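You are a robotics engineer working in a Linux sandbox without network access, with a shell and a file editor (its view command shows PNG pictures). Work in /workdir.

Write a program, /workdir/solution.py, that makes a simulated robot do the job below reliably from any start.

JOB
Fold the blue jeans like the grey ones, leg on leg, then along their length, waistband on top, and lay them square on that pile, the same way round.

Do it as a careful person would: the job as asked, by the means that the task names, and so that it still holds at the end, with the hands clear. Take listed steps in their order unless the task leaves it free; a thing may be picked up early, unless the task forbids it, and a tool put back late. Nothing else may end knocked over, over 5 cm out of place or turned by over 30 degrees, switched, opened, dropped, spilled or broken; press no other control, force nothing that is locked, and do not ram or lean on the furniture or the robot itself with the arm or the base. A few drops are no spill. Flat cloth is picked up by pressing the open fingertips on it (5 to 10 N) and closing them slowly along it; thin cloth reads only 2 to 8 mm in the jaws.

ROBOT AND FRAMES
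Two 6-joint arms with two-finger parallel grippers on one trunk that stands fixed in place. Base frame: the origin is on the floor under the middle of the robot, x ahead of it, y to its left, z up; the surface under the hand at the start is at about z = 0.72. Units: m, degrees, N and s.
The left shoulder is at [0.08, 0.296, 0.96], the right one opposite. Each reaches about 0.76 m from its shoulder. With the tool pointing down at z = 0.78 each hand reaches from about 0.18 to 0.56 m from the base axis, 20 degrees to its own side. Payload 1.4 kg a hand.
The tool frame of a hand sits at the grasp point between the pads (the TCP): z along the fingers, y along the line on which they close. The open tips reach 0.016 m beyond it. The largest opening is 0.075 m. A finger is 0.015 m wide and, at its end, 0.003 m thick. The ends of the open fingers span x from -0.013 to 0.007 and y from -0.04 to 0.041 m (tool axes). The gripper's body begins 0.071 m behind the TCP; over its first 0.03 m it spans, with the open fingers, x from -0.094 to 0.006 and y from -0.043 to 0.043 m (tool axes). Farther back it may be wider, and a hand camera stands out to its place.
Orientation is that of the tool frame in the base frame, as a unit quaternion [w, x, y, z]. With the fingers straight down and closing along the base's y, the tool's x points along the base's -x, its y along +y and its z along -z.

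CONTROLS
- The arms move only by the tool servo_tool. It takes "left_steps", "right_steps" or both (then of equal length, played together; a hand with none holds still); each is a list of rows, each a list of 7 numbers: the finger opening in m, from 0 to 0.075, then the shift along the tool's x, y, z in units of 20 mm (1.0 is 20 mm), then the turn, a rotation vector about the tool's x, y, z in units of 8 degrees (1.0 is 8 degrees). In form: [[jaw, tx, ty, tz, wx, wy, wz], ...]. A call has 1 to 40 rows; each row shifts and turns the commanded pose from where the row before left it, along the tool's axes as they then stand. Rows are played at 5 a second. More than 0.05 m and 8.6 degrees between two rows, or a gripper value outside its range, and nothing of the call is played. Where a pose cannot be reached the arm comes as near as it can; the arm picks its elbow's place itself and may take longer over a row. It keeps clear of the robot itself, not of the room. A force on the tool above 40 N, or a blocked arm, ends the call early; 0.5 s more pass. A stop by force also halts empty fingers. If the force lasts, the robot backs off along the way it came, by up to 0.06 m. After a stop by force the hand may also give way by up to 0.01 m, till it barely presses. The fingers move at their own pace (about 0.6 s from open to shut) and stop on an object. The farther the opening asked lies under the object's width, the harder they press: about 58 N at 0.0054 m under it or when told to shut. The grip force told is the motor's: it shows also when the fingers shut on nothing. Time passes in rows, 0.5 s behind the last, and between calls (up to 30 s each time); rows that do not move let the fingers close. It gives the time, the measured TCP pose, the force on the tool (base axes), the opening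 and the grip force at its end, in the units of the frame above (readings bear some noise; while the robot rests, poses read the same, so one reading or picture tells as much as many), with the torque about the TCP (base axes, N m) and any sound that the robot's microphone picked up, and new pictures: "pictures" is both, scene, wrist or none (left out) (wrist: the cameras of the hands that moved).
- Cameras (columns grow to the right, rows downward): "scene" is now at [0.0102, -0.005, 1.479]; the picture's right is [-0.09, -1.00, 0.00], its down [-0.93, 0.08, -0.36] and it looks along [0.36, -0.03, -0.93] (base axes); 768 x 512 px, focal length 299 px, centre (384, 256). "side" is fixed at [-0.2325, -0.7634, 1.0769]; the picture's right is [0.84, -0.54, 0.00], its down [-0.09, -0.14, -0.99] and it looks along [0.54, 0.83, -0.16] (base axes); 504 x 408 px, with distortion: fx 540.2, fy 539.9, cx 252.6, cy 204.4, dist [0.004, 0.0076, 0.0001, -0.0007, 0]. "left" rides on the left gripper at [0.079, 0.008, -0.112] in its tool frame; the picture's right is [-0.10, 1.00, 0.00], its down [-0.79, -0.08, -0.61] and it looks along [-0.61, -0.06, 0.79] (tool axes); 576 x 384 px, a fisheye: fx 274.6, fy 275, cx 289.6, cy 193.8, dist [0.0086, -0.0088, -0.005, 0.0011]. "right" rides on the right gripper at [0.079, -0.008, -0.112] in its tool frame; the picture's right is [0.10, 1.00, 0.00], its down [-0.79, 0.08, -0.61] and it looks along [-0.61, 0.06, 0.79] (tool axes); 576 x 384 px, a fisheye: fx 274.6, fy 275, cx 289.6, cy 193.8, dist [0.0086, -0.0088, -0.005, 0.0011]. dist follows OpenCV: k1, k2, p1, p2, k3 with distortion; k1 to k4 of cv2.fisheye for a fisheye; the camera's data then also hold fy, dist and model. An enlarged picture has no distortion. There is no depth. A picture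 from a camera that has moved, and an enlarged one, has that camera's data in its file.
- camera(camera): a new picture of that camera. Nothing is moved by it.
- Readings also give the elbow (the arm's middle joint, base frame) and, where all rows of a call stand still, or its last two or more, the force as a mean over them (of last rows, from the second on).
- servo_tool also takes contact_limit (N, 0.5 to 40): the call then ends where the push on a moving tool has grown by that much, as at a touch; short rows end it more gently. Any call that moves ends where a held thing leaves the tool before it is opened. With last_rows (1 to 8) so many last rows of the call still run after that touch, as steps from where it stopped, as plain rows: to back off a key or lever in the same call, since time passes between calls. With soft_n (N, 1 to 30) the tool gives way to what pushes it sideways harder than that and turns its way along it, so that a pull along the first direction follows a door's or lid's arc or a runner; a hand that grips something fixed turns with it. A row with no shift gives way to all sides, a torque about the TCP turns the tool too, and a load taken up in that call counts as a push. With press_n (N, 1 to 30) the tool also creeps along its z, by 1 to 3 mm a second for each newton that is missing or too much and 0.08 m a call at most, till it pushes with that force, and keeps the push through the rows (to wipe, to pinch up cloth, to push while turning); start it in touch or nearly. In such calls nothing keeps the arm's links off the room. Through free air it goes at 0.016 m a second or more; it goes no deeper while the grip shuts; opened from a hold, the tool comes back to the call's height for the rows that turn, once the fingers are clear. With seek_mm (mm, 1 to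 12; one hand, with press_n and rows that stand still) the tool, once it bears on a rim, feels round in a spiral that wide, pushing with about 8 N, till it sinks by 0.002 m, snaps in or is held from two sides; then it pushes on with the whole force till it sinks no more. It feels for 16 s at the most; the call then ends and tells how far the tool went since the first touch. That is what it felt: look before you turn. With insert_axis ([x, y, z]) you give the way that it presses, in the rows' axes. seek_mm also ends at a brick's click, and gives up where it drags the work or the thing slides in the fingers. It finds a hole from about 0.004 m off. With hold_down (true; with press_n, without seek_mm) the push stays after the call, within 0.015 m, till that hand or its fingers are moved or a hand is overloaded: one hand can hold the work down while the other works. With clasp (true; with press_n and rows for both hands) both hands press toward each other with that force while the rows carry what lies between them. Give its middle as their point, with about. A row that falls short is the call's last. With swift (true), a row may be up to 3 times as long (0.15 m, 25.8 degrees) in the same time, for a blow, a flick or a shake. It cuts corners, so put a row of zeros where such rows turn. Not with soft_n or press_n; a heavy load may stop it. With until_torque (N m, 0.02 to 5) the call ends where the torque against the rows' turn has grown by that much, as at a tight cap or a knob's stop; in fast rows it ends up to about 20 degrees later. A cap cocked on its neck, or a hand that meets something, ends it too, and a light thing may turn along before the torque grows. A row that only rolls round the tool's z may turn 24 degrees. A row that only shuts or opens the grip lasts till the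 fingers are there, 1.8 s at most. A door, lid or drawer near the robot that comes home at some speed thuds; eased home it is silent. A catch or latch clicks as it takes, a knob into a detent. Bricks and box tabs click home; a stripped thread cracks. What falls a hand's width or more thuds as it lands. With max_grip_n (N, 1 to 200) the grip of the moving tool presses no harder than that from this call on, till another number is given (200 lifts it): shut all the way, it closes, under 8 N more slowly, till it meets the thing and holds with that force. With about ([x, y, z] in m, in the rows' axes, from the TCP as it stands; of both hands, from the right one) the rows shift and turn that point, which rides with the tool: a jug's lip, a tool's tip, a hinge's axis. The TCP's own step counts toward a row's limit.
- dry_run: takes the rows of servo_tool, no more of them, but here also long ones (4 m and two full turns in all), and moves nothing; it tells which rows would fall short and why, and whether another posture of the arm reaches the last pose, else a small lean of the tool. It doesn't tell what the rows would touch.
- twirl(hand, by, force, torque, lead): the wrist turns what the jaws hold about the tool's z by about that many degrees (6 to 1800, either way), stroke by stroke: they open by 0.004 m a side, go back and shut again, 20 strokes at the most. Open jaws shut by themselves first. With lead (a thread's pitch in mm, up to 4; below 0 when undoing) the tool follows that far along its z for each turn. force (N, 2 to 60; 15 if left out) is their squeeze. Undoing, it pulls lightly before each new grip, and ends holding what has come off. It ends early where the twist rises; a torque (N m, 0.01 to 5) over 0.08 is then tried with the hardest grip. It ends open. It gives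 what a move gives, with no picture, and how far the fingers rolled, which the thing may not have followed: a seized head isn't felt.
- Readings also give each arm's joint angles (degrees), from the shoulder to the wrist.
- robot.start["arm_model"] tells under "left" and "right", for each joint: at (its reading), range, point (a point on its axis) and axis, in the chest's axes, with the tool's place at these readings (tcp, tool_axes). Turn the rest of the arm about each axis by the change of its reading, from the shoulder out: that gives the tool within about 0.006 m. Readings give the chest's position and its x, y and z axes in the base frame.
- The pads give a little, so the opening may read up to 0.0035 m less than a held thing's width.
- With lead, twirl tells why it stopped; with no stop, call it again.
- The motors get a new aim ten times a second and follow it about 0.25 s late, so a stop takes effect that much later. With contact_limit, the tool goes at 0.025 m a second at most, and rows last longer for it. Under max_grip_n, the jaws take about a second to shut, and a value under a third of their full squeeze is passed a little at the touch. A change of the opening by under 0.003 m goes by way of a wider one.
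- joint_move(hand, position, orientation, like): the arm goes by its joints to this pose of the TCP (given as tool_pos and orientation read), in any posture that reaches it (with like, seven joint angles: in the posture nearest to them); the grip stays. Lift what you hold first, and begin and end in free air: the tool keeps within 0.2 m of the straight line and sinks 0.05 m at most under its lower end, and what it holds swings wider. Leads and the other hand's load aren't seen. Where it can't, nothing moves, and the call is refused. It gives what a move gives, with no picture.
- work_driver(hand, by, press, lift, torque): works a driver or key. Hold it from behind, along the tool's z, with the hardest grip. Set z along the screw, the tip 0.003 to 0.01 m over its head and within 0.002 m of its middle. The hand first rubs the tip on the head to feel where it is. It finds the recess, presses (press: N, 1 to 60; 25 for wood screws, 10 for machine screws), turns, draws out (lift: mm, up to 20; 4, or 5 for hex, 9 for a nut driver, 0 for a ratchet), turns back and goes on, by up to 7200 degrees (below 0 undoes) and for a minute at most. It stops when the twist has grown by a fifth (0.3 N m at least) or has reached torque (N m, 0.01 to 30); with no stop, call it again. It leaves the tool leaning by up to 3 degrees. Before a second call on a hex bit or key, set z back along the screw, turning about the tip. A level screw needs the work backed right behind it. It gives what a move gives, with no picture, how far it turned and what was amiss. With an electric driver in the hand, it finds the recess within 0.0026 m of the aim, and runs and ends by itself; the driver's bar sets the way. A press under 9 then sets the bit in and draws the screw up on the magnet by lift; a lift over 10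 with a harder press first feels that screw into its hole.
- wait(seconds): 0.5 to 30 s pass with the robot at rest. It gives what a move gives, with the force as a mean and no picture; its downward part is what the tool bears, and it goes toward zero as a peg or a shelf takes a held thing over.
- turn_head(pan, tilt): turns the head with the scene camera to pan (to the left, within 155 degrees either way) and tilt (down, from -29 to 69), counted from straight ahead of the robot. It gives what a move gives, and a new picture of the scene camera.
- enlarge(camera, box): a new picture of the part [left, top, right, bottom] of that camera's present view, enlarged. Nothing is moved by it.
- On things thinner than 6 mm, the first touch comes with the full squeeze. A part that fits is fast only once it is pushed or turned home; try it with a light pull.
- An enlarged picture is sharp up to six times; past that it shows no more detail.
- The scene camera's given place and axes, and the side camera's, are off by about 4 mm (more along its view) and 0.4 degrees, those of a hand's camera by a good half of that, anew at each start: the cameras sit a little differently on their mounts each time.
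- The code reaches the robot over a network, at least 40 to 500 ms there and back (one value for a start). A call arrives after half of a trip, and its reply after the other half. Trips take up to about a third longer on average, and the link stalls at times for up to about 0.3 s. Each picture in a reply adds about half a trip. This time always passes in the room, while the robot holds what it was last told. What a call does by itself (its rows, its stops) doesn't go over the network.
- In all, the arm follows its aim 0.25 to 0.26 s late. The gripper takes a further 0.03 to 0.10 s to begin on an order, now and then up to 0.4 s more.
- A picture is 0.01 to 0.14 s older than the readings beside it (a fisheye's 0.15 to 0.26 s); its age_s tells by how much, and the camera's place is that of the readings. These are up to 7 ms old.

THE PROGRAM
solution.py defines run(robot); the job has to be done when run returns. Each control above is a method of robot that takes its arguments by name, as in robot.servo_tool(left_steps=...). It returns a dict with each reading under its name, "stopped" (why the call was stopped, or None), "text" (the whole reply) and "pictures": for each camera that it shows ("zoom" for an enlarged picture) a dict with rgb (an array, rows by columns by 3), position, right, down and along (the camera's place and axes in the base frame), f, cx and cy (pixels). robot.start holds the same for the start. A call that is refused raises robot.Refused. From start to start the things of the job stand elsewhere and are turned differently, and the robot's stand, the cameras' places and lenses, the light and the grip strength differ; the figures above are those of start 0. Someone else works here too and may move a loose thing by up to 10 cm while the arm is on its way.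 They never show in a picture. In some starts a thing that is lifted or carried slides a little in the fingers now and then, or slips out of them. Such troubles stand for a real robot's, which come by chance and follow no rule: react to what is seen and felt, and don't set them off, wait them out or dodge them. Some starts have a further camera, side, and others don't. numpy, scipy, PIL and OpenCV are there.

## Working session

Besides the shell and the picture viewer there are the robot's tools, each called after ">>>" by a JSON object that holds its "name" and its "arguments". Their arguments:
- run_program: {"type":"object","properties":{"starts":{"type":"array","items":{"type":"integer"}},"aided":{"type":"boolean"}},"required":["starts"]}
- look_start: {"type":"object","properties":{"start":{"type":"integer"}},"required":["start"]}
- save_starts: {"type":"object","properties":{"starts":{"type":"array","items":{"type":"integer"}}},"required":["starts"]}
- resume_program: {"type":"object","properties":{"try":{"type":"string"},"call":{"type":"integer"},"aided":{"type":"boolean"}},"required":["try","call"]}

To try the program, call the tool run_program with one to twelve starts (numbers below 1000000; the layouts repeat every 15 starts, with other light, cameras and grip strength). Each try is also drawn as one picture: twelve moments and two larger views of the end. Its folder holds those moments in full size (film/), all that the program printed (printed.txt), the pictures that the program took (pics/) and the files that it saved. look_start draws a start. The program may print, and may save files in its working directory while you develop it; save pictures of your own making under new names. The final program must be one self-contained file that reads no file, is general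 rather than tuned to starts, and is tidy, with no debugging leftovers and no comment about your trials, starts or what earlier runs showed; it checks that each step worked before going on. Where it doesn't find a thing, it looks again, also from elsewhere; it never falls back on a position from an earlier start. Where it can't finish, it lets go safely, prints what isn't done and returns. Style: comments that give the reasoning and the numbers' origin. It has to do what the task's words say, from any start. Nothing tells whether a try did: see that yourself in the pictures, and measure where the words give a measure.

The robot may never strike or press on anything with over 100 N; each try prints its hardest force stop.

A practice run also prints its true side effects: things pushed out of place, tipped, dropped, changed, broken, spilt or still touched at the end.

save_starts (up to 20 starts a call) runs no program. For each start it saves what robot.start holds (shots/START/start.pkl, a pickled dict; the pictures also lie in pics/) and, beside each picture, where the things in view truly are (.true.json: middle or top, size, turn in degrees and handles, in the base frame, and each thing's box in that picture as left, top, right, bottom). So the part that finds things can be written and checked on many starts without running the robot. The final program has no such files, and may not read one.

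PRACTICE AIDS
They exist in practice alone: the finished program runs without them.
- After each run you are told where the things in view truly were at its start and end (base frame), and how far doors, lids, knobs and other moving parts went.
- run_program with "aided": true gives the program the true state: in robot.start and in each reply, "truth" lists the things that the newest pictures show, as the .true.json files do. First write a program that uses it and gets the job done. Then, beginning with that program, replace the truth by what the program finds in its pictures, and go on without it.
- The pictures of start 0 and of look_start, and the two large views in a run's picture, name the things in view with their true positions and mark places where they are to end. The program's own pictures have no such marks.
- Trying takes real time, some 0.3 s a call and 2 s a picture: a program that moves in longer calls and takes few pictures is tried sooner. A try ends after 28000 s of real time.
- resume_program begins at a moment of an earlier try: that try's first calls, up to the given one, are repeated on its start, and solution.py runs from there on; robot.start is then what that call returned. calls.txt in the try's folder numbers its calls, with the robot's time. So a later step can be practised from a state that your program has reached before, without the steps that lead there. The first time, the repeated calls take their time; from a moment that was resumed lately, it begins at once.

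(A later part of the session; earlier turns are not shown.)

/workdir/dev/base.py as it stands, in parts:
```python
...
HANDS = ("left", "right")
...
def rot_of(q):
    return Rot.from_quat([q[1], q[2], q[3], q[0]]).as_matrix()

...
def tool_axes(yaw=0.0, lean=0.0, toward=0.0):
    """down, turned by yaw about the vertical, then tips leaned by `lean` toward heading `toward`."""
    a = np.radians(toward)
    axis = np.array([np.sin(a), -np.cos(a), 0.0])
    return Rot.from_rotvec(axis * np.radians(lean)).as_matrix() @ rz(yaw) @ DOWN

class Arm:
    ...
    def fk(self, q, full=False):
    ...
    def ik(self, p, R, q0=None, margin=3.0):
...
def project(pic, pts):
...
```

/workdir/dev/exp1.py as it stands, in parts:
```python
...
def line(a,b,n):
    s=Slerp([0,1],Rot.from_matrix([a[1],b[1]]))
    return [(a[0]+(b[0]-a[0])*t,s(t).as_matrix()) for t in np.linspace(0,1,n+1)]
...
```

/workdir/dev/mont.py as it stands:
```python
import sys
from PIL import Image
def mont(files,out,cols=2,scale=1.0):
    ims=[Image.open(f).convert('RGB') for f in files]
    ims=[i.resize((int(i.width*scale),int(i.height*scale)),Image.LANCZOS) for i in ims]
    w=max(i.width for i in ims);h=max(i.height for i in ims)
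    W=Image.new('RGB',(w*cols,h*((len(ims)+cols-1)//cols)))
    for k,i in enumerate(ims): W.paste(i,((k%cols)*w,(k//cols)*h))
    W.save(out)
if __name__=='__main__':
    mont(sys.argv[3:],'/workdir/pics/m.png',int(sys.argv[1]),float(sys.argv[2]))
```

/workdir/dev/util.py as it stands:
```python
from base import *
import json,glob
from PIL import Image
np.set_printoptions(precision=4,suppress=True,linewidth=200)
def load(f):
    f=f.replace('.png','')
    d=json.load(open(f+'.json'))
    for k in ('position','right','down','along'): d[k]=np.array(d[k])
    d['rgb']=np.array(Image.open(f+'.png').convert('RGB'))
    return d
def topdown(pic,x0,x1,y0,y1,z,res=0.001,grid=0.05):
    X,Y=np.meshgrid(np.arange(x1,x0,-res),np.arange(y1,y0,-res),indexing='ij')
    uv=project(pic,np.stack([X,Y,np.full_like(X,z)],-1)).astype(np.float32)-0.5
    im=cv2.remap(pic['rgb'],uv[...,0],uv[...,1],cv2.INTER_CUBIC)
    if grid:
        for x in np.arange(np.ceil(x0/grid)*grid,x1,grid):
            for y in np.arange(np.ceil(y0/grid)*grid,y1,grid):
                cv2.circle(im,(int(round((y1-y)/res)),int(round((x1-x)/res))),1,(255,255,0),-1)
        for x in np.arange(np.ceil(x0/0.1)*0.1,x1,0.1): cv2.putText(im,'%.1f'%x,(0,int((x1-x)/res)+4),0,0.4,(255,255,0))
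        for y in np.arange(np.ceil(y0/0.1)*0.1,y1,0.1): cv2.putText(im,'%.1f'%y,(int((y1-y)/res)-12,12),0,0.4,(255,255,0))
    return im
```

View /workdir/pics/m.png

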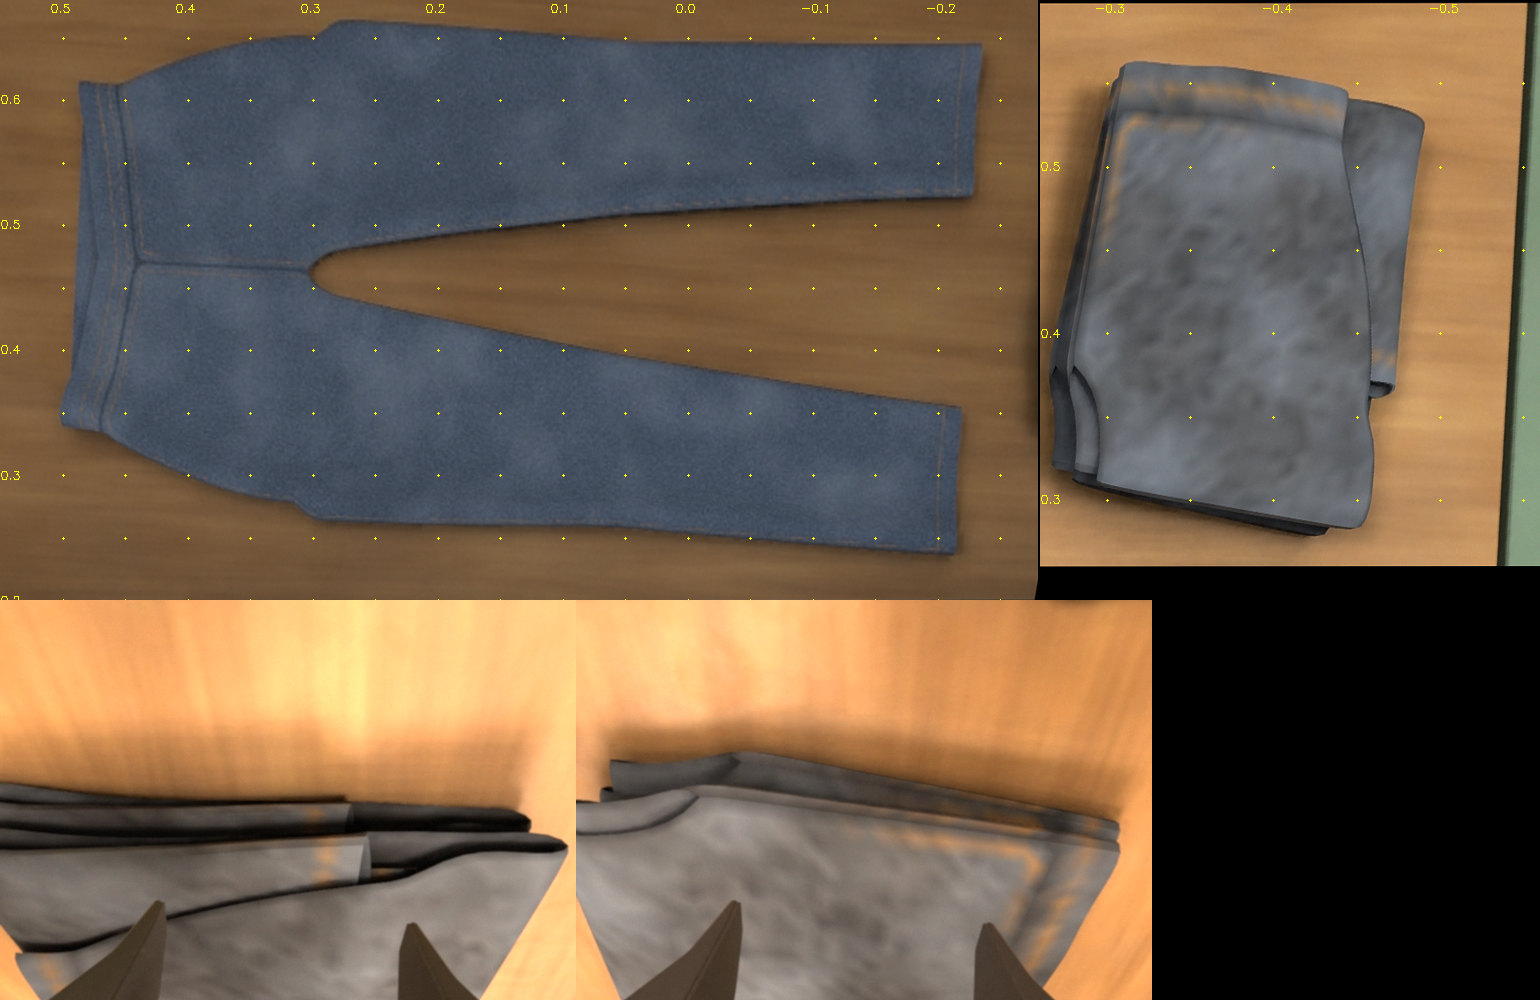

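```bash
cd /workdir/dev && cat > rig.py <<'EOF'

np.set_printoptions(precision=4, suppress=True, linewidth=200)
TABLE = 0.72
def P(*a): return np.array(a, float)
def angle_between(A, B):
    return np.degrees(Rot.from_matrix(A.T @ B).magnitude())
def blend(a, b, t):
    return (a[0] + (b[0] - a[0]) * t, Rot.from_rotvec(Rot.from_matrix(b[1] @ a[1].T).as_rotvec() * t).as_matrix() @ a[1])

class Rig:
    def __init__(self, robot):
        self.robot = robot
        self.last = robot.start
        self.cmd = {h: self.pose(h) for h in HANDS}
        self.jaw = {h: self.last[h + "_gripper_width"] for h in HANDS}
        self.jaw = {h: 0.075 if v > 0.07 else 0.0 if v < 0.02 else v for h, v in self.jaw.items()}
    def pose(self, h):
        return np.array(self.last[h + "_tool_pos"]), rot_of(self.last[h + "_orientation"])
    def report(self, tag, hands=HANDS):
        r = self.last
        for h in hands:
            p, R = self.pose(h)
            print('%-8s t=%.1f %-5s'%(tag,r['time'],h), p, 'err', (p - self.cmd[h][0]), np.degrees(Rot.from_matrix(R @ self.cmd[h][1].T).as_rotvec()).round(1), 'F', r[h + '_force'], 'w', r[h + '_gripper_width'], r[h+'_grip_force'], r['stopped'] or '')
    def play(self, paths, jaws=None, tag='', **opts):
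        n = len(next(iter(paths.values())))
        for i in range(0, n, 40):
            kw = {}
            for h, poses in paths.items():
                rows = []
                for k in range(i, min(n, i + 40)):
                    (p0, R0), (p1, R1) = self.cmd[h], poses[k]
                    if jaws and h in jaws: self.jaw[h] = float(jaws[h][k])
                    rows.append([self.jaw[h], *(R0.T @ (p1 - p0) / 0.02).tolist(), *(np.degrees(Rot.from_matrix(R0.T @ R1).as_rotvec()) / 8).tolist()])
                    self.cmd[h] = poses[k]
                kw[h + "_steps"] = rows
            self.last = self.robot.servo_tool(**kw, **opts)
            self.report(tag, paths)
            extra=[l for l in self.last['text'].split('\n') if not l.startswith(('left_','right_','time','chest','head','left joints','right joints'))]
            if extra: print('   TEXT', extra)
            if self.last["stopped"] or "press_n" in opts:
                for h in paths: self.cmd[h] = self.pose(h)
            if self.last["stopped"]: break
        return self.last
    def go(self, step=0.04, turn=7.5, jaw=None, tag='go', opts={}, **ways):
        ways = {h: [self.cmd[h]] + (w if isinstance(w, list) else [w]) for h, w in ways.items()}
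        m = len(next(iter(ways.values())))
        paths = {h: [] for h in ways}
        for k in range(1, m):
            n = max(max(np.linalg.norm(w[k][0] - w[k - 1][0]) / step, angle_between(w[k][1], w[k - 1][1]) / turn) for w in ways.values())
            n = max(1, int(np.ceil(n - 1e-6)))
            for h, w in ways.items():
                paths[h] += [blend(w[k - 1], w[k], (i + 1) / n) for i in range(n)]
        if jaw is not None:
            for h in ways: self.jaw[h] = jaw
        return self.play(paths, tag=tag, **opts)
    def still(self, hands, jaws, tag='still', **opts):
        return self.play({h: [self.cmd[h]] * len(jaws) for h in hands}, {h: jaws for h in hands}, tag=tag, **opts)
    def zoom(self, x0, x1, y0, y1, z=0.74):
        pic = self.scene
        uv = project(pic, [[x, y, z] for x in (x0, x1) for y in (y0, y1)])
        b = [int(v) for v in (*np.maximum(uv.min(0),0), *np.minimum(uv.max(0),[767,511]))]
        return self.robot.enlarge(camera='scene', box=b)['pictures']['zoom']
    def park(self, hands=HANDS):
        s = {'left': 1, 'right': -1}
        self.go(tag='park', **{h: [(P(*self.cmd[h][0][:2], max(0.93,self.cmd[h][0][2])) if 0 else P(0.3,0.45*s[h],0.97), tool_axes(30*s[h])), (P(0.08, 0.6 * s[h], 0.97), tool_axes(80 * s[h]))] for h in hands})
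    def unpark(self, hands=HANDS):
        s = {'left': 1, 'right': -1}
        self.go(tag='unpark', **{h: (P(0.33,0.45*s[h],0.95), tool_axes(30*s[h])) for h in hands})
EOF
cat > exp3.py <<'EOF'
def run(robot):
    g=Rig(robot)
    g.scene=robot.turn_head(pan=0,tilt=62)['pictures']['scene']
    O=P(0.476,0.492,0); a=np.radians(-92.7); S=P(np.cos(a),np.sin(a),0); T=P(-S[1],S[0],0)
    J=lambda s,t,z:O+s*S+t*T+P(0,0,TABLE+z)
    RL=tool_axes(0,25,0); RR=tool_axes(0,25,0)
    sl,tl,sr,tr=0.09,0.145,0.67,0.185
    g.go(left=(J(sl,tl,0.05),RL),right=(J(sr,tr,0.05),RR),jaw=0.06)
    g.go(left=(J(sl,tl,0.03),RL),right=(J(sr,tr,0.03),RR),step=0.01)
    g.still(HANDS,[0.06]*12,tag='press',press_n=7,pictures='wrist')
    g.still(HANDS,list(np.linspace(0.055,0,12))+[0,0],tag='close',press_n=7,pictures='wrist')
    g.go(left=(J(sl,tl,0.06),RL),right=(J(sr,tr,0.06),RR),step=0.01,opts=dict(pictures='wrist'))
    g.zoom(0.2,0.7,-0.3,0.55)
    L=[];R=[]
    for th in np.linspace(30,175,12):
        c,s=np.cos(np.radians(th)),np.sin(np.radians(th))
        Rm=tool_axes(0,25-45*(th-30)/145,0)
        L.append((J(sl,tl*c,0.02+0.9*tl*s),Rm)); R.append((J(sr,tr*c,0.02+0.75*tr*s),Rm))
    g.go(left=L[:6],right=R[:6],step=0.015,opts=dict(pictures='wrist'))
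    g.zoom(0.2,0.7,-0.3,0.55)
    g.go(left=L[6:],right=R[6:],step=0.015,opts=dict(pictures='wrist'))
    g.zoom(0.2,0.7,-0.3,0.55)
    g.still(HANDS,[0.02,0.04,0.05,0.05],tag='open')
    g.go(**{h:(g.cmd[h][0]+P(0.02,0,0.1),tool_axes()) for h in HANDS},step=0.02)
    g.park()
    g.zoom(0.2,0.7,-0.3,0.55)
EOF
cat base.py rig.py exp3.py > ../solution.py
```

```text
(no output)
```

>>> {"name": "run_program", "arguments": {"starts": [4], "aided": true}}

```text
start 4: the program ran to its end; ended at 28 s after 15 calls; force stops 0; side effects: none; picture: runs/005_start4/film.png
truly, at the start (base frame, m): blue jeans middle [0.452, 0.129, 0.724]; folded grey jeans middle [0.423, -0.393, 0.76], turned -100.0 degrees; folded grey jeans middle [0.432, -0.394, 0.733], turned -102.0 degrees
truly, at the end (base frame, m): blue jeans middle [0.402, 0.166, 0.726]; gold baseball topper middle [0.226, -0.846, 0.763], turned 45.0 degrees; gold acorn nut middle [0.322, -0.842, 0.74], turned 45.0 degrees; folded grey jeans middle [0.423, -0.393, 0.76], turned -100.0 degrees; lettered plate middle [0.229, -0.982, 0.744], turned -93.0 degrees
   -0.1859  0.7778] err [0.0008 0.0001 0.0078] [ 0.4 -0.7 -0.7] F [-12.4, -2.9, 1.3] w 0.0601 0.1 
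go       t=5.2 left  [0.6129 0.3923 0.7595] err [-0.0037 -0.003   0.0095] [0.1 0.6 0.5] F [-6.3, -2.0, 1.3] w 0.06 0.1 
go       t=5.2 right [ 0.6295 -0.1865  0.7621] err [ 0.0003 -0.0005  0.0121] [ 0.1 -0.1 -0.7] F [-6.6, -1.9, 1.3] w 0.0601 0.0 
press    t=8.2 left  [0.6333 0.3939 0.7397] err [ 0.0167 -0.0014 -0.0103] [-0.2 -0.7  0.2] F [-15.0, -2.7, 6.1] w 0.06 0.0 
press    t=8.2 right [ 0.647  -0.1834  0.7361] err [ 0.0178  0.0026 -0.0139] [ 0.2 -0.7 -0.5] F [-5.5, -0.4, 5.4] w 0.0601 0.1 
close    t=9.4 left  [0.6346 0.393  0.7392] err [ 0.0013 -0.0009 -0.0005] [-0.2 -0.  -0.2] F [-14.7, -3.7, 7.8] w 0.0502 0.5 
close    t=9.4 right [ 0.6477 -0.185   0.736 ] err [ 0.0007 -0.0016 -0.0001] [-0.4  0.  -0.1] F [-0.2, 0.4, 5.5] w 0.0501 0.4 
   TEXT ['right hand out of reach, approached as far as the arm can: row 2 (row 2: the arm is stretched; short by 0.0 m and 0.0 degrees)']
go       t=11.5 left  [0.6212 0.3877 0.7431] err [ 0.0046 -0.0076 -0.0369] [-1.  -0.1 -0.3] F [11.8, 0.8, -2.0] w 0.0024 37.4 
go       t=11.5 right [ 0.628  -0.1882  0.7404] err [-0.0012 -0.0022 -0.0396] [-0.2  1.  -0. ] F [11.9, 2.8, -2.3] w 0.0 45.9 
go       t=15.9 left  [0.4639 0.3972 0.8337] err [ 0.0071 -0.0056 -0.0361] [-0.6  0.5  0.2] F [8.4, 0.7, -1.9] w 0.0026 37.9 
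go       t=15.9 right [ 0.429  -0.1842  0.8498] err [ 0.0036 -0.0078 -0.0282] [-0.4  0.9  0.9] F [4.7, 0.4, 0.3] w 0.0 46.4 
go       t=20.2 left  [0.3317 0.4042 0.7417] err [ 0.0042 -0.0047 -0.0097] [-0.9 -1.1  0.4] F [-2.7, -3.3, 7.9] w 0.0026 38.2 
go       t=20.2 right [ 0.2576 -0.1791  0.7407] err [-0.0027 -0.0105 -0.0114] [-0.5  0.8  0.6] F [-3.4, -3.2, 4.7] w 0.0 46.2 
open     t=22.7 left  [0.3273 0.4031 0.7428] err [-0.0002 -0.0058 -0.0086] [-1.1  0.2  0.3] F [-3.1, -3.1, 6.8] w 0.0493 0.1 
open     t=22.7 right [ 0.2565 -0.178   0.7421] err [-0.0038 -0.0094 -0.01  ] [-0.1  1.2  0.4] F [1.4, 0.9, 0.8] w 0.0496 0.1 
go       t=24.5 left  [0.3474 0.4101 0.8271] err [-0.0001  0.0012 -0.0243] [1.  1.8 0.3] F [5.4, 0.4, 0.2] w 0.0494 0.0 
go       t=24.5 right [ 0.288  -0.1716  0.8313] err [ 0.0077 -0.003  -0.0208] [1.4 0.2 0.7] F [4.4, 0.7, 0.0] w 0.0497 0.0 
park     t=28.1 left  [0.0798 0.6    0.9506] err [-0.0002  0.     -0.0194] [1.3 1.3 0.2] F [0.2, -5.6, -2.5] w 0.0494 0.2 
park     t=28.1 right [ 0.0877 -0.6079  0.9508] err [ 0.0077 -0.0079 -0.0192] [-0.4  0.2  0.5] F [-0.5, 4.4, -1.8] w 0.0497 0.0
```

```bash
cd /workdir; head -4 runs/005_start4/printed.txt; python3 dev/mont.py 3 0.68 $(ls runs/005_start4/pics/*.png | grep -v -e 000_ -e scene); ls runs/005_start4/pics/*.png | xargs -n1 basename | tr '\n' ' '
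```

```text
go       t=4.2 left  [0.6122 0.3922 0.7754] err [-0.0044 -0.0031  0.0054] [0.1 0.5 0.5] F [-10.2, -2.5, 1.0] w 0.06 0.1 
go       t=4.2 right [ 0.63   -0.1859  0.7778] err [0.0008 0.0001 0.0078] [ 0.4 -0.7 -0.7] F [-12.4, -2.9, 1.3] w 0.0601 0.1 
go       t=5.2 left  [0.6129 0.3923 0.7595] err [-0.0037 -0.003   0.0095] [0.1 0.6 0.5] F [-6.3, -2.0, 1.3] w 0.06 0.1 
go       t=5.2 right [ 0.6295 -0.1865  0.7621] err [ 0.0003 -0.0005  0.0121] [ 0.1 -0.1 -0.7] F [-6.6, -1.9, 1.3] w 0.0601 0.0 
000_left.png 000_right.png 000_scene.png 000_side.png 001_scene.png 004_left.png 004_right.png 006_left.png 006_right.png 007_left.png 007_right.png 008_zoom.png 009_left.png 009_right.png 011_zoom.png 012_left.png 012_right.png 013_zoom.png 019_zoom.png 
```

View /workdir/pics/m.png

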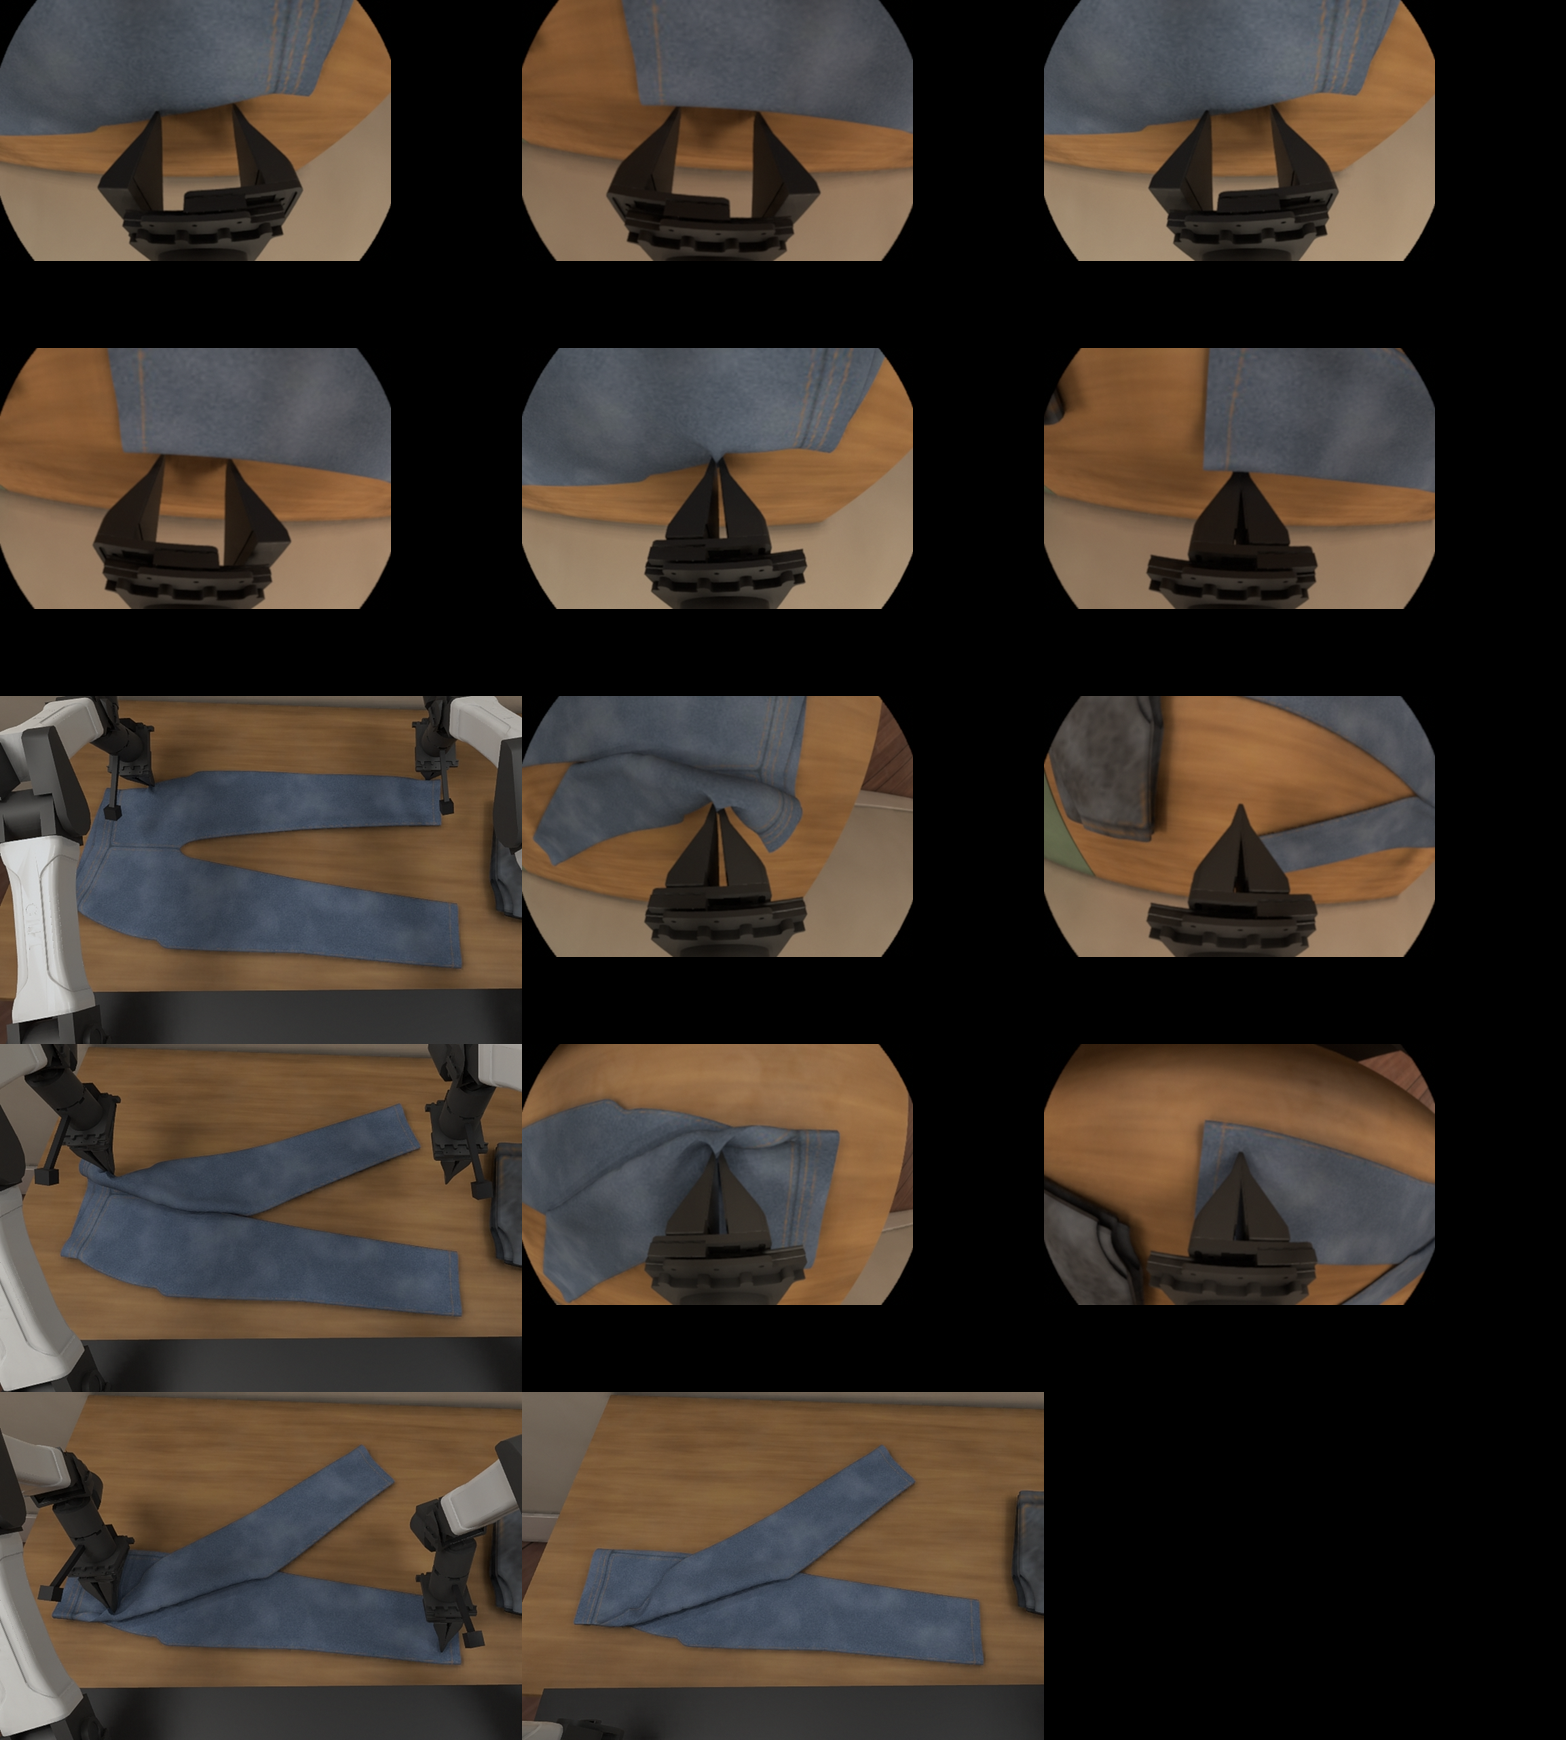

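```bash
cd /workdir/dev && cat > exp4.py <<'EOF'
import pickle
def run(robot):
    g=Rig(robot)
    g.report=lambda *a:None
    arms={h:Arm(robot.start,h) for h in HANDS}
    rng=np.random.default_rng(1)
    log=[]
    prev=dict(g.cmd)
    for i in range(36):
        t={}
        for h,s in zip(HANDS,(1,-1)):
            while True:
                if i%3==0: c=(P(rng.uniform(0.3,0.66),s*rng.uniform(0.17,0.5),rng.uniform(0.85,0.92)),tool_axes(rng.uniform(-60,60),rng.uniform(-10,35),0))
                else: c=(g.cmd[h][0]+rng.uniform(-0.03,0.03,3)*[1,1,0.7],g.cmd[h][1])
                if all(arms[h].ik(*blend(g.cmd[h],c,u),margin=8)[1]<5e-4 for u in (0.25,0.5,0.75,1)): break
            t[h]=c
        prev=dict(g.cmd)
        r=g.go(**t,step=0.03,opts=dict(pictures='wrist') if i%6==0 else {})
        log.append((prev,dict(g.cmd),{k:v for k,v in r.items() if k!='pictures'}))
        if i%6==0:
            r=robot.wait(seconds=1.0)
            log.append((prev,dict(g.cmd),{k:v for k,v in r.items() if k!='pictures'}))
    pickle.dump((robot.start['arm_model'],log),open('log.pkl','wb'))
EOF
cat base.py rig.py exp4.py > ../solution.py
```

```text
(no output)
```

>>> {"name": "run_program", "arguments": {"starts": [4,6,8], "aided": true}}

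```text
start 4: the program ran to its end; ended at 57 s after 42 calls; force stops 0; side effects: none; picture: runs/006_start4/film.png
truly, at the start (base frame, m): blue jeans middle [0.452, 0.129, 0.724]; folded grey jeans middle [0.423, -0.393, 0.76], turned -100.0 degrees; folded grey jeans middle [0.432, -0.394, 0.733], turned -102.0 degrees
truly, at the end (base frame, m): blue jeans middle [0.452, 0.129, 0.724]; folded grey jeans middle [0.423, -0.393, 0.76], turned -100.0 degrees; folded grey jeans middle [0.432, -0.394, 0.733], turned -102.0 degrees

start 6: the program ran to its end; ended at 63 s after 42 calls; force stops 0; side effects: none; picture: runs/006_start6/film.png
truly, at the start (base frame, m): blue jeans middle [0.452, -0.012, 0.724]; folded grey jeans middle [0.413, -0.549, 0.76], turned -87.0 degrees; folded grey jeans middle [0.421, -0.548, 0.733], turned -89.0 degrees
truly, at the end (base frame, m): blue jeans middle [0.452, -0.012, 0.724]; folded grey jeans middle [0.413, -0.549, 0.76], turned -87.0 degrees; folded grey jeans middle [0.421, -0.548, 0.733], turned -89.0 degrees

start 8: the program ran to its end; ended at 71 s after 42 calls; force stops 0; side effects: none; picture: runs/006_start8/film.png
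truly, at the start (base frame, m): blue jeans middle [0.523, 0.059, 0.724]; folded grey jeans middle [0.506, -0.446, 0.76], turned -105.0 degrees
truly, at the end (base frame, m): blue jeans middle [0.523, 0.059, 0.724]; folded grey jeans middle [0.506, -0.446, 0.76], turned -105.0 degrees; folded grey jeans middle [0.514, -0.448, 0.733], turned -107.0 degrees
```

```bash
ls /workdir/runs
```

```text
002_start11
003_start4
004_start4
005_start4
006_start4
006_start6
006_start8
```

```bash
cd /workdir/dev && cat > fitarm.py <<'EOF'
from util import *
import pickle
W=np.full((6*170,6*250,3),255,np.uint8)
col=0
for s in (4,6,8):
    st=pickle.load(open(f'../shots/{s}/start.pkl','rb'))
    _,log=pickle.load(open(f'../runs/006_start{s}/log.pkl','rb'))
    for h in HANDS:
        a=Arm(st,h); D=[];T=[];M=[];E=[]
        for prev,cmd,r in log:
            q=np.array(r[h+'_joint angles'])[a.use]
            qm,_=a.ik(np.array(r[h+'_tool_pos']),rot_of(r[h+'_orientation']),q,0)
            qc,e=a.ik(*cmd[h],q,0); qp,_=a.ik(*prev[h],q,0)
            p,R,pts,axs=a.fk(q,True)
            J=np.r_[np.cross(axs,p-pts).T,axs.T]
            tau=-J.T@np.r_[r[h+'_force'],r[h+'_ft_torque']]
            D.append(qc-q);T.append(tau);M.append(qc-qp);E.append(np.array(r[h+'_tool_pos'])-cmd[h][0])
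        D,T,M,E=map(np.array,(D,T,M,E))
        print(s,h,'pos err rms',E.std(0),E.mean(0))
        for j in range(6):
            A=np.c_[np.radians(D[:,j]),np.ones(len(D))]
            k=np.linalg.lstsq(A,T[:,j],rcond=None)[0]
            big=np.abs(M[:,j])>2
            f=np.linalg.lstsq(np.c_[np.sign(M[big,j]),np.ones(big.sum())],D[big,j],rcond=None)[0]
            print('   j%d kp %.1f off %.2f res %.2f | lag %.2f mean %.2f res %.2f'%(j,k[0],k[1],(T[:,j]-A@k).std(),f[0],f[1],(D[big,j]-f[0]*np.sign(M[big,j])-f[1]).std()))
            for m,d in zip(M[:,j],D[:,j]): cv2.circle(W,(int(col*250+125+np.clip(m,-12,12)*10),int(j*170+85-d*25)),2,(0,0,200),-1)
            cv2.line(W,(col*250+5,j*170+85),(col*250+245,j*170+85),(0,0,0))
        col+=1
Image.fromarray(W).resize((1000,680)).save('../pics/m.png')
EOF
python3 fitarm.py
```

```text
4 left pos err rms [0.0056 0.0032 0.0088] [-0.0002  0.0002 -0.0015]
   j0 kp 24.7 off -0.01 res 0.29 | lag 0.37 mean 0.05 res 0.14
   j1 kp -26.8 off -0.41 res 0.79 | lag 1.43 mean -0.28 res 0.45
   j2 kp 102.7 off -0.33 res 1.06 | lag 0.95 mean 0.07 res 0.38
   j3 kp -29.4 off 0.01 res 1.44 | lag 1.60 mean -0.31 res 0.68
   j4 kp 1.0 off -0.01 res 0.16 | lag 0.69 mean -0.18 res 0.29
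   j5 kp 5.1 off 0.03 res 0.17 | lag 1.08 mean -0.12 res 0.34
4 right pos err rms [0.0051 0.0027 0.0074] [-0.0003 -0.0004 -0.0018]
   j0 kp 29.5 off -0.07 res 0.29 | lag 0.37 mean 0.07 res 0.15
   j1 kp -25.2 off -0.31 res 0.49 | lag 1.18 mean -0.12 res 0.75
   j2 kp 100.0 off -0.15 res 0.85 | lag 0.87 mean 0.04 res 0.43
   j3 kp -38.6 off 0.03 res 1.20 | lag 1.26 mean 0.21 res 0.77
   j4 kp -3.3 off 0.00 res 0.13 | lag 0.70 mean 0.17 res 0.46
   j5 kp 4.4 off 0.02 res 0.13 | lag 1.17 mean 0.04 res 0.67
6 left pos err rms [0.0061 0.0034 0.0082] [-0.0006 -0.0004 -0.0026]
   j0 kp 12.2 off 0.01 res 0.27 | lag 0.37 mean 0.03 res 0.22
   j1 kp -25.8 off -0.31 res 0.72 | lag 1.48 mean -0.19 res 0.41
   j2 kp 76.7 off 0.42 res 1.06 | lag 1.15 mean -0.39 res 0.50
   j3 kp -33.5 off 0.17 res 1.33 | lag 1.27 mean 0.16 res 1.05
   j4 kp 3.3 off -0.02 res 0.13 | lag 0.71 mean -0.06 res 0.22
   j5 kp 3.9 off 0.02 res 0.18 | lag 1.04 mean 0.19 res 0.62
6 right pos err rms [0.0066 0.0032 0.0081] [-0.0007  0.0005 -0.0021]
   j0 kp 30.7 off -0.10 res 0.27 | lag 0.31 mean -0.02 res 0.17
   j1 kp -27.1 off -0.24 res 0.64 | lag 1.39 mean -0.03 res 0.67
   j2 kp 93.6 off 0.26 res 0.78 | lag 1.06 mean -0.23 res 0.38
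   j3 kp -33.2 off 0.07 res 1.24 | lag 1.59 mean 0.34 res 0.88
   j4 kp 0.4 off 0.04 res 0.14 | lag 0.76 mean 0.21 res 0.60
   j5 kp 4.9 off 0.01 res 0.13 | lag 1.26 mean -0.11 res 0.49
8 left pos err rms [0.0052 0.003  0.0084] [-0.0003  0.0003 -0.0019]
   j0 kp 14.4 off -0.04 res 0.33 | lag 0.31 mean 0.08 res 0.16
   j1 kp -24.7 off -0.23 res 0.71 | lag 1.50 mean -0.05 res 0.50
   j2 kp 89.6 off 0.39 res 0.87 | lag 1.12 mean -0.33 res 0.49
   j3 kp -33.2 off 0.21 res 1.35 | lag 1.30 mean 0.16 res 1.13
   j4 kp 0.5 off 0.00 res 0.14 | lag 0.72 mean -0.12 res 0.35
   j5 kp 4.6 off 0.02 res 0.18 | lag 1.22 mean -0.01 res 0.45
8 right pos err rms [0.0056 0.003  0.0059] [-0.0006  0.     -0.0005]
   j0 kp 35.7 off -0.01 res 0.19 | lag 0.36 mean 0.05 res 0.14
   j1 kp -29.7 off -0.17 res 0.54 | lag 1.11 mean 0.13 res 0.73
   j2 kp 77.8 off -0.04 res 0.93 | lag 1.12 mean -0.13 res 0.73
   j3 kp -25.6 off -0.13 res 1.29 | lag 1.62 mean 0.12 res 0.73
   j4 kp -5.3 off 0.00 res 0.12 | lag 0.73 mean 0.14 res 0.52
   j5 kp 4.7 off 0.02 res 0.14 | lag 1.26 mean -0.23 res 0.54
```

View /workdir/pics/m.png

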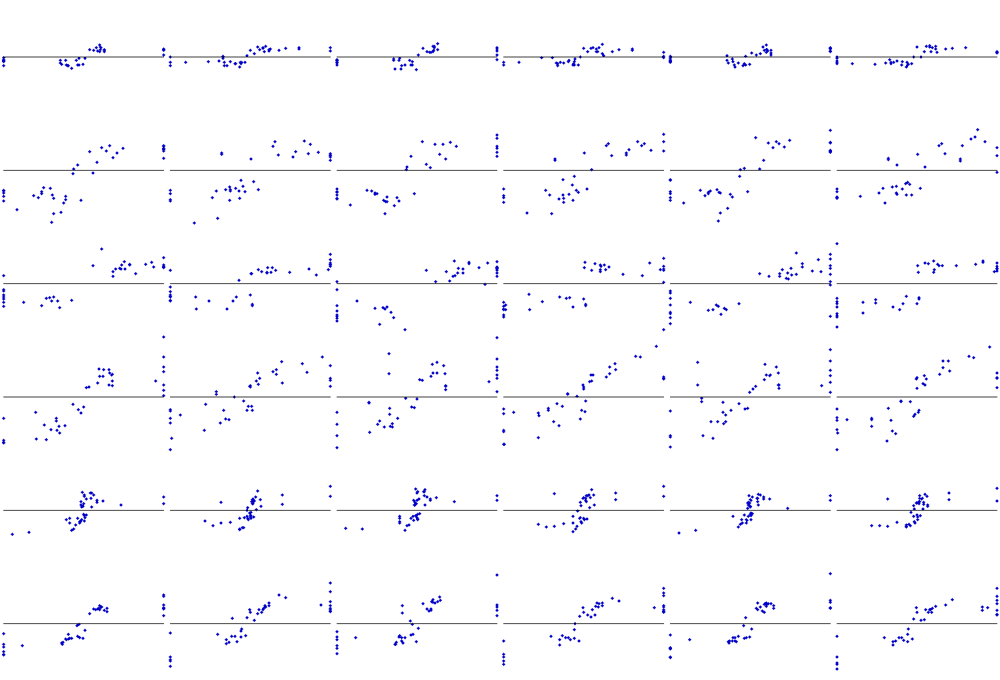

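```bash
cd /workdir/dev && cat > fitarm2.py <<'EOF'
from util import *
import pickle
for s in (4,8):
    st=pickle.load(open(f'../shots/{s}/start.pkl','rb'))
    _,log=pickle.load(open(f'../runs/006_start{s}/log.pkl','rb'))
    for h in HANDS:
        a=Arm(st,h); D=[];T1=[];T2=[];Fs=[];Js=[]
        for prev,cmd,r in log:
            q=np.array(r[h+'_joint angles'])[a.use]
            qc,e=a.ik(*cmd[h],q,0)
            p,R,pts,axs=a.fk(q,True)
            D.append(np.radians(qc-q));T1.append(-np.cross(axs,p-pts)@r[h+'_force']);T2.append(-axs@r[h+'_ft_torque']);Fs.append(np.r_[r[h+'_force'],r[h+'_ft_torque']]);Js.append(np.r_[np.cross(axs,p-pts).T,axs.T])
        D,T1,T2,Fs,Js=map(np.array,(D,T1,T2,Fs,Js))
        print(s,h,Fs.std(0))
        for j in range(6):
            A=np.c_[T1[:,j],T2[:,j],np.ones(len(D))]
            k=np.linalg.lstsq(A,D[:,j],rcond=None)[0]
            print('  ',j,k,np.degrees((D[:,j]-A@k).std()),np.degrees(D[:,j].std()))
        # F = -J^-T K D
        A=np.concatenate([-np.linalg.inv(J.T)*d[None,:] for J,d in zip(Js,D)])
        w=np.tile([1,1,1,0,0,0],len(D))
        k=np.linalg.lstsq(A*w[:,None],Fs.ravel()*w,rcond=None)[0]; print('K from F',k,((A@k-Fs.ravel()).reshape(-1,6)).std(0))
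        k=np.linalg.lstsq(A*(1-w)[:,None],Fs.ravel()*(1-w),rcond=None)[0]; print('K from M',k,((A@k-Fs.ravel()).reshape(-1,6)).std(0))
print(log[0][2]['text']); print(log[1][2]['text'][:400])
EOF
python3 fitarm2.py
```

```text
4 left [6.7343 2.1245 1.3906 0.0476 0.073  0.0709]
   0 [ 0.0067 -0.0616  0.0002] 0.2230113364983634 0.40458033035079066
   1 [-0.0162 -0.0392 -0.0111] 1.0795534879392066 1.4133913400213427
   2 [ 0.0066 -0.0382  0.0037] 0.47920436682992357 1.0037723180160325
   3 [-0.0035  0.2961 -0.0034] 0.8124319482077055 1.6205344072183345
   4 [-0.0134  0.1792  0.0002] 0.41890744620605214 0.7147978984350732
   5 [ 0.0065  0.2346 -0.0018] 0.4653813535132962 1.044239740471151
K from F [37.3901 38.5704 18.6416 -1.722  11.1221 -0.0118] [2.1769 0.758  1.0331 0.4267 1.4478 0.1924]
K from M [-13.303   -0.2352  -0.0933   1.0037   3.3044   3.013 ] [6.7062 2.1562 1.3441 0.0374 0.0469 0.0277]
4 right [6.1147 1.5636 1.2409 0.0415 0.0659 0.0563]
   0 [ 0.0047 -0.0821  0.0001] 0.22229376752719937 0.4055001505360929
   1 [-0.0243 -0.0611 -0.0098] 0.8393561673303991 1.316564047552304
   2 [0.0079 0.005  0.0014] 0.4332527307970642 0.944507962523813
   3 [-0.0063  0.2276  0.0019] 0.623398844083217 1.3047893097604166
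   4 [-0.0132  0.1577  0.0005] 0.4482658648644406 0.6493869725478321
   5 [ 0.0069  0.3151 -0.0003] 0.6501187572195246 1.1799180899301418
K from F [40.1436 34.4325 10.393   2.9783 -9.2562 -0.784 ] [2.301  0.6893 1.068  0.3041 1.3644 0.1306]
K from M [-7.4992 -1.2068  0.3564  1.22    3.1209  1.9028] [6.1246 1.5964 1.18   0.0365 0.0439 0.0309]
8 left [6.6094 2.1888 1.2836 0.0464 0.0578 0.0855]
   0 [ 0.0041 -0.0485  0.0006] 0.23800986526576237 0.36386696426387
   1 [-0.0196 -0.0791 -0.0064] 1.08982810714628 1.4980510397625704
   2 [ 0.0088 -0.0443 -0.0036] 0.47599844037599354 1.1933910076577057
   3 [-0.0072  0.3198  0.0015] 0.7971683596551035 1.6073755554712277
   4 [-0.0094  0.1433  0.0004] 0.4917770571456207 0.6390477419462322
   5 [-0.0016  0.2141 -0.0006] 0.5151936858775648 1.177128488632789
K from F [ 13.6041  25.5898  22.8239 -10.4888  -4.9499   5.4457] [2.0951 0.9119 1.0974 0.3598 1.3181 0.1503]
K from M [-15.2087  -0.7375  -0.0806   0.9107   2.4845   3.5245] [6.6385 2.2208 1.2552 0.0404 0.0389 0.0318]
8 right [5.9918 1.5787 1.4518 0.0395 0.0766 0.0523]
   0 [ 0.0138 -0.038  -0.0004] 0.2070481403651489 0.4139285778573659
   1 [-0.021  -0.0493 -0.0043] 0.8007216780825718 1.2737884976936698
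   2 [ 0.0097 -0.018   0.    ] 0.5921781634644688 1.2758523175357597
   3 [-0.0045  0.2959 -0.    ] 0.5609675967643932 1.5641913021536342
   4 [-0.0258  0.1778 -0.0012] 0.3576500267614713 0.674854101738181
   5 [ 0.0099  0.3298 -0.0023] 0.6445461114729909 1.1831395165503917
K from F [39.3646 44.6142 -0.1202  5.5057  6.526  -0.7157] [2.5195 0.7173 1.7    0.2998 1.3241 0.1273]
K from M [-5.6408 -1.1286  0.1833  1.424   2.7931  1.811 ] [6.0013 1.5889 1.3582 0.0307 0.0366 0.0286]
time: 3.5
left_tool_pos: [0.4848, 0.4844, 0.8599]
left_orientation: [0.042, -0.441, 0.896, -0.01]
left_force: [-7.6, -3.5, -2.3]
left_ft_torque: [-0.01, -0.04, -0.03]
left_gripper_width: 0.0749
left_grip_force: 0.1
left_joint angles: [-26.3, 52.8, 0.0, 55.0, 67.4, 88.8, 26.1]
left_elbow: [0.2636, 0.4019, 1.12]
right_tool_pos: [0.4556, -0.2144, 0.8829]
right_orientation: [0.009, 0.296, 0.955, 0.005]
right_force: [-6.8, -1.1, -1.4]
right_ft_torque: [0.03, 0.05, 0.05]
right_gripper_width: 0.0747
right_grip_force: 0.0
right_joint angles: [8.0, 38.0, 0.0, 75.9, 64.9, 89.8, 42.5]
right_elbow: [0.2396, -0.2742, 1.1672]
left joints allow a turn about the tool's z of: [150.0, -90.0]
right joints allow a turn about the tool's z of: [70.0, -170.0]
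chest position: [-0.0, -0.0001, 0.9602]
chest axes: [[1.0, 0.0, 0.0], [0.0, 1.0, 0.0], [0.0, 0.0, 1.0]]
head pan, tilt: [4.3, 69.5]
time: 5.6
left_tool_pos: [0.4831, 0.4834, 0.8634]
left_orientation: [0.037, -0.444, 0.895, -0.011]
left_force: [-8.7, -4.1, -1.3]
left_mean force: [-9.12, -4.37, -1.34]
left_ft_torque: [0.06, 0.01, -0.09]
left_gripper_width: 0.0749
left_grip_force: 0.0
left_joint angles: [-26.3, 52.8, 0.0, 54.2, 68.8, 88.8, 26.5]
left_elbow: [0.2636, 0.4019, 1.12]
right_tool_pos: [0.456, -0.2144, 0.883]
right_orie
```

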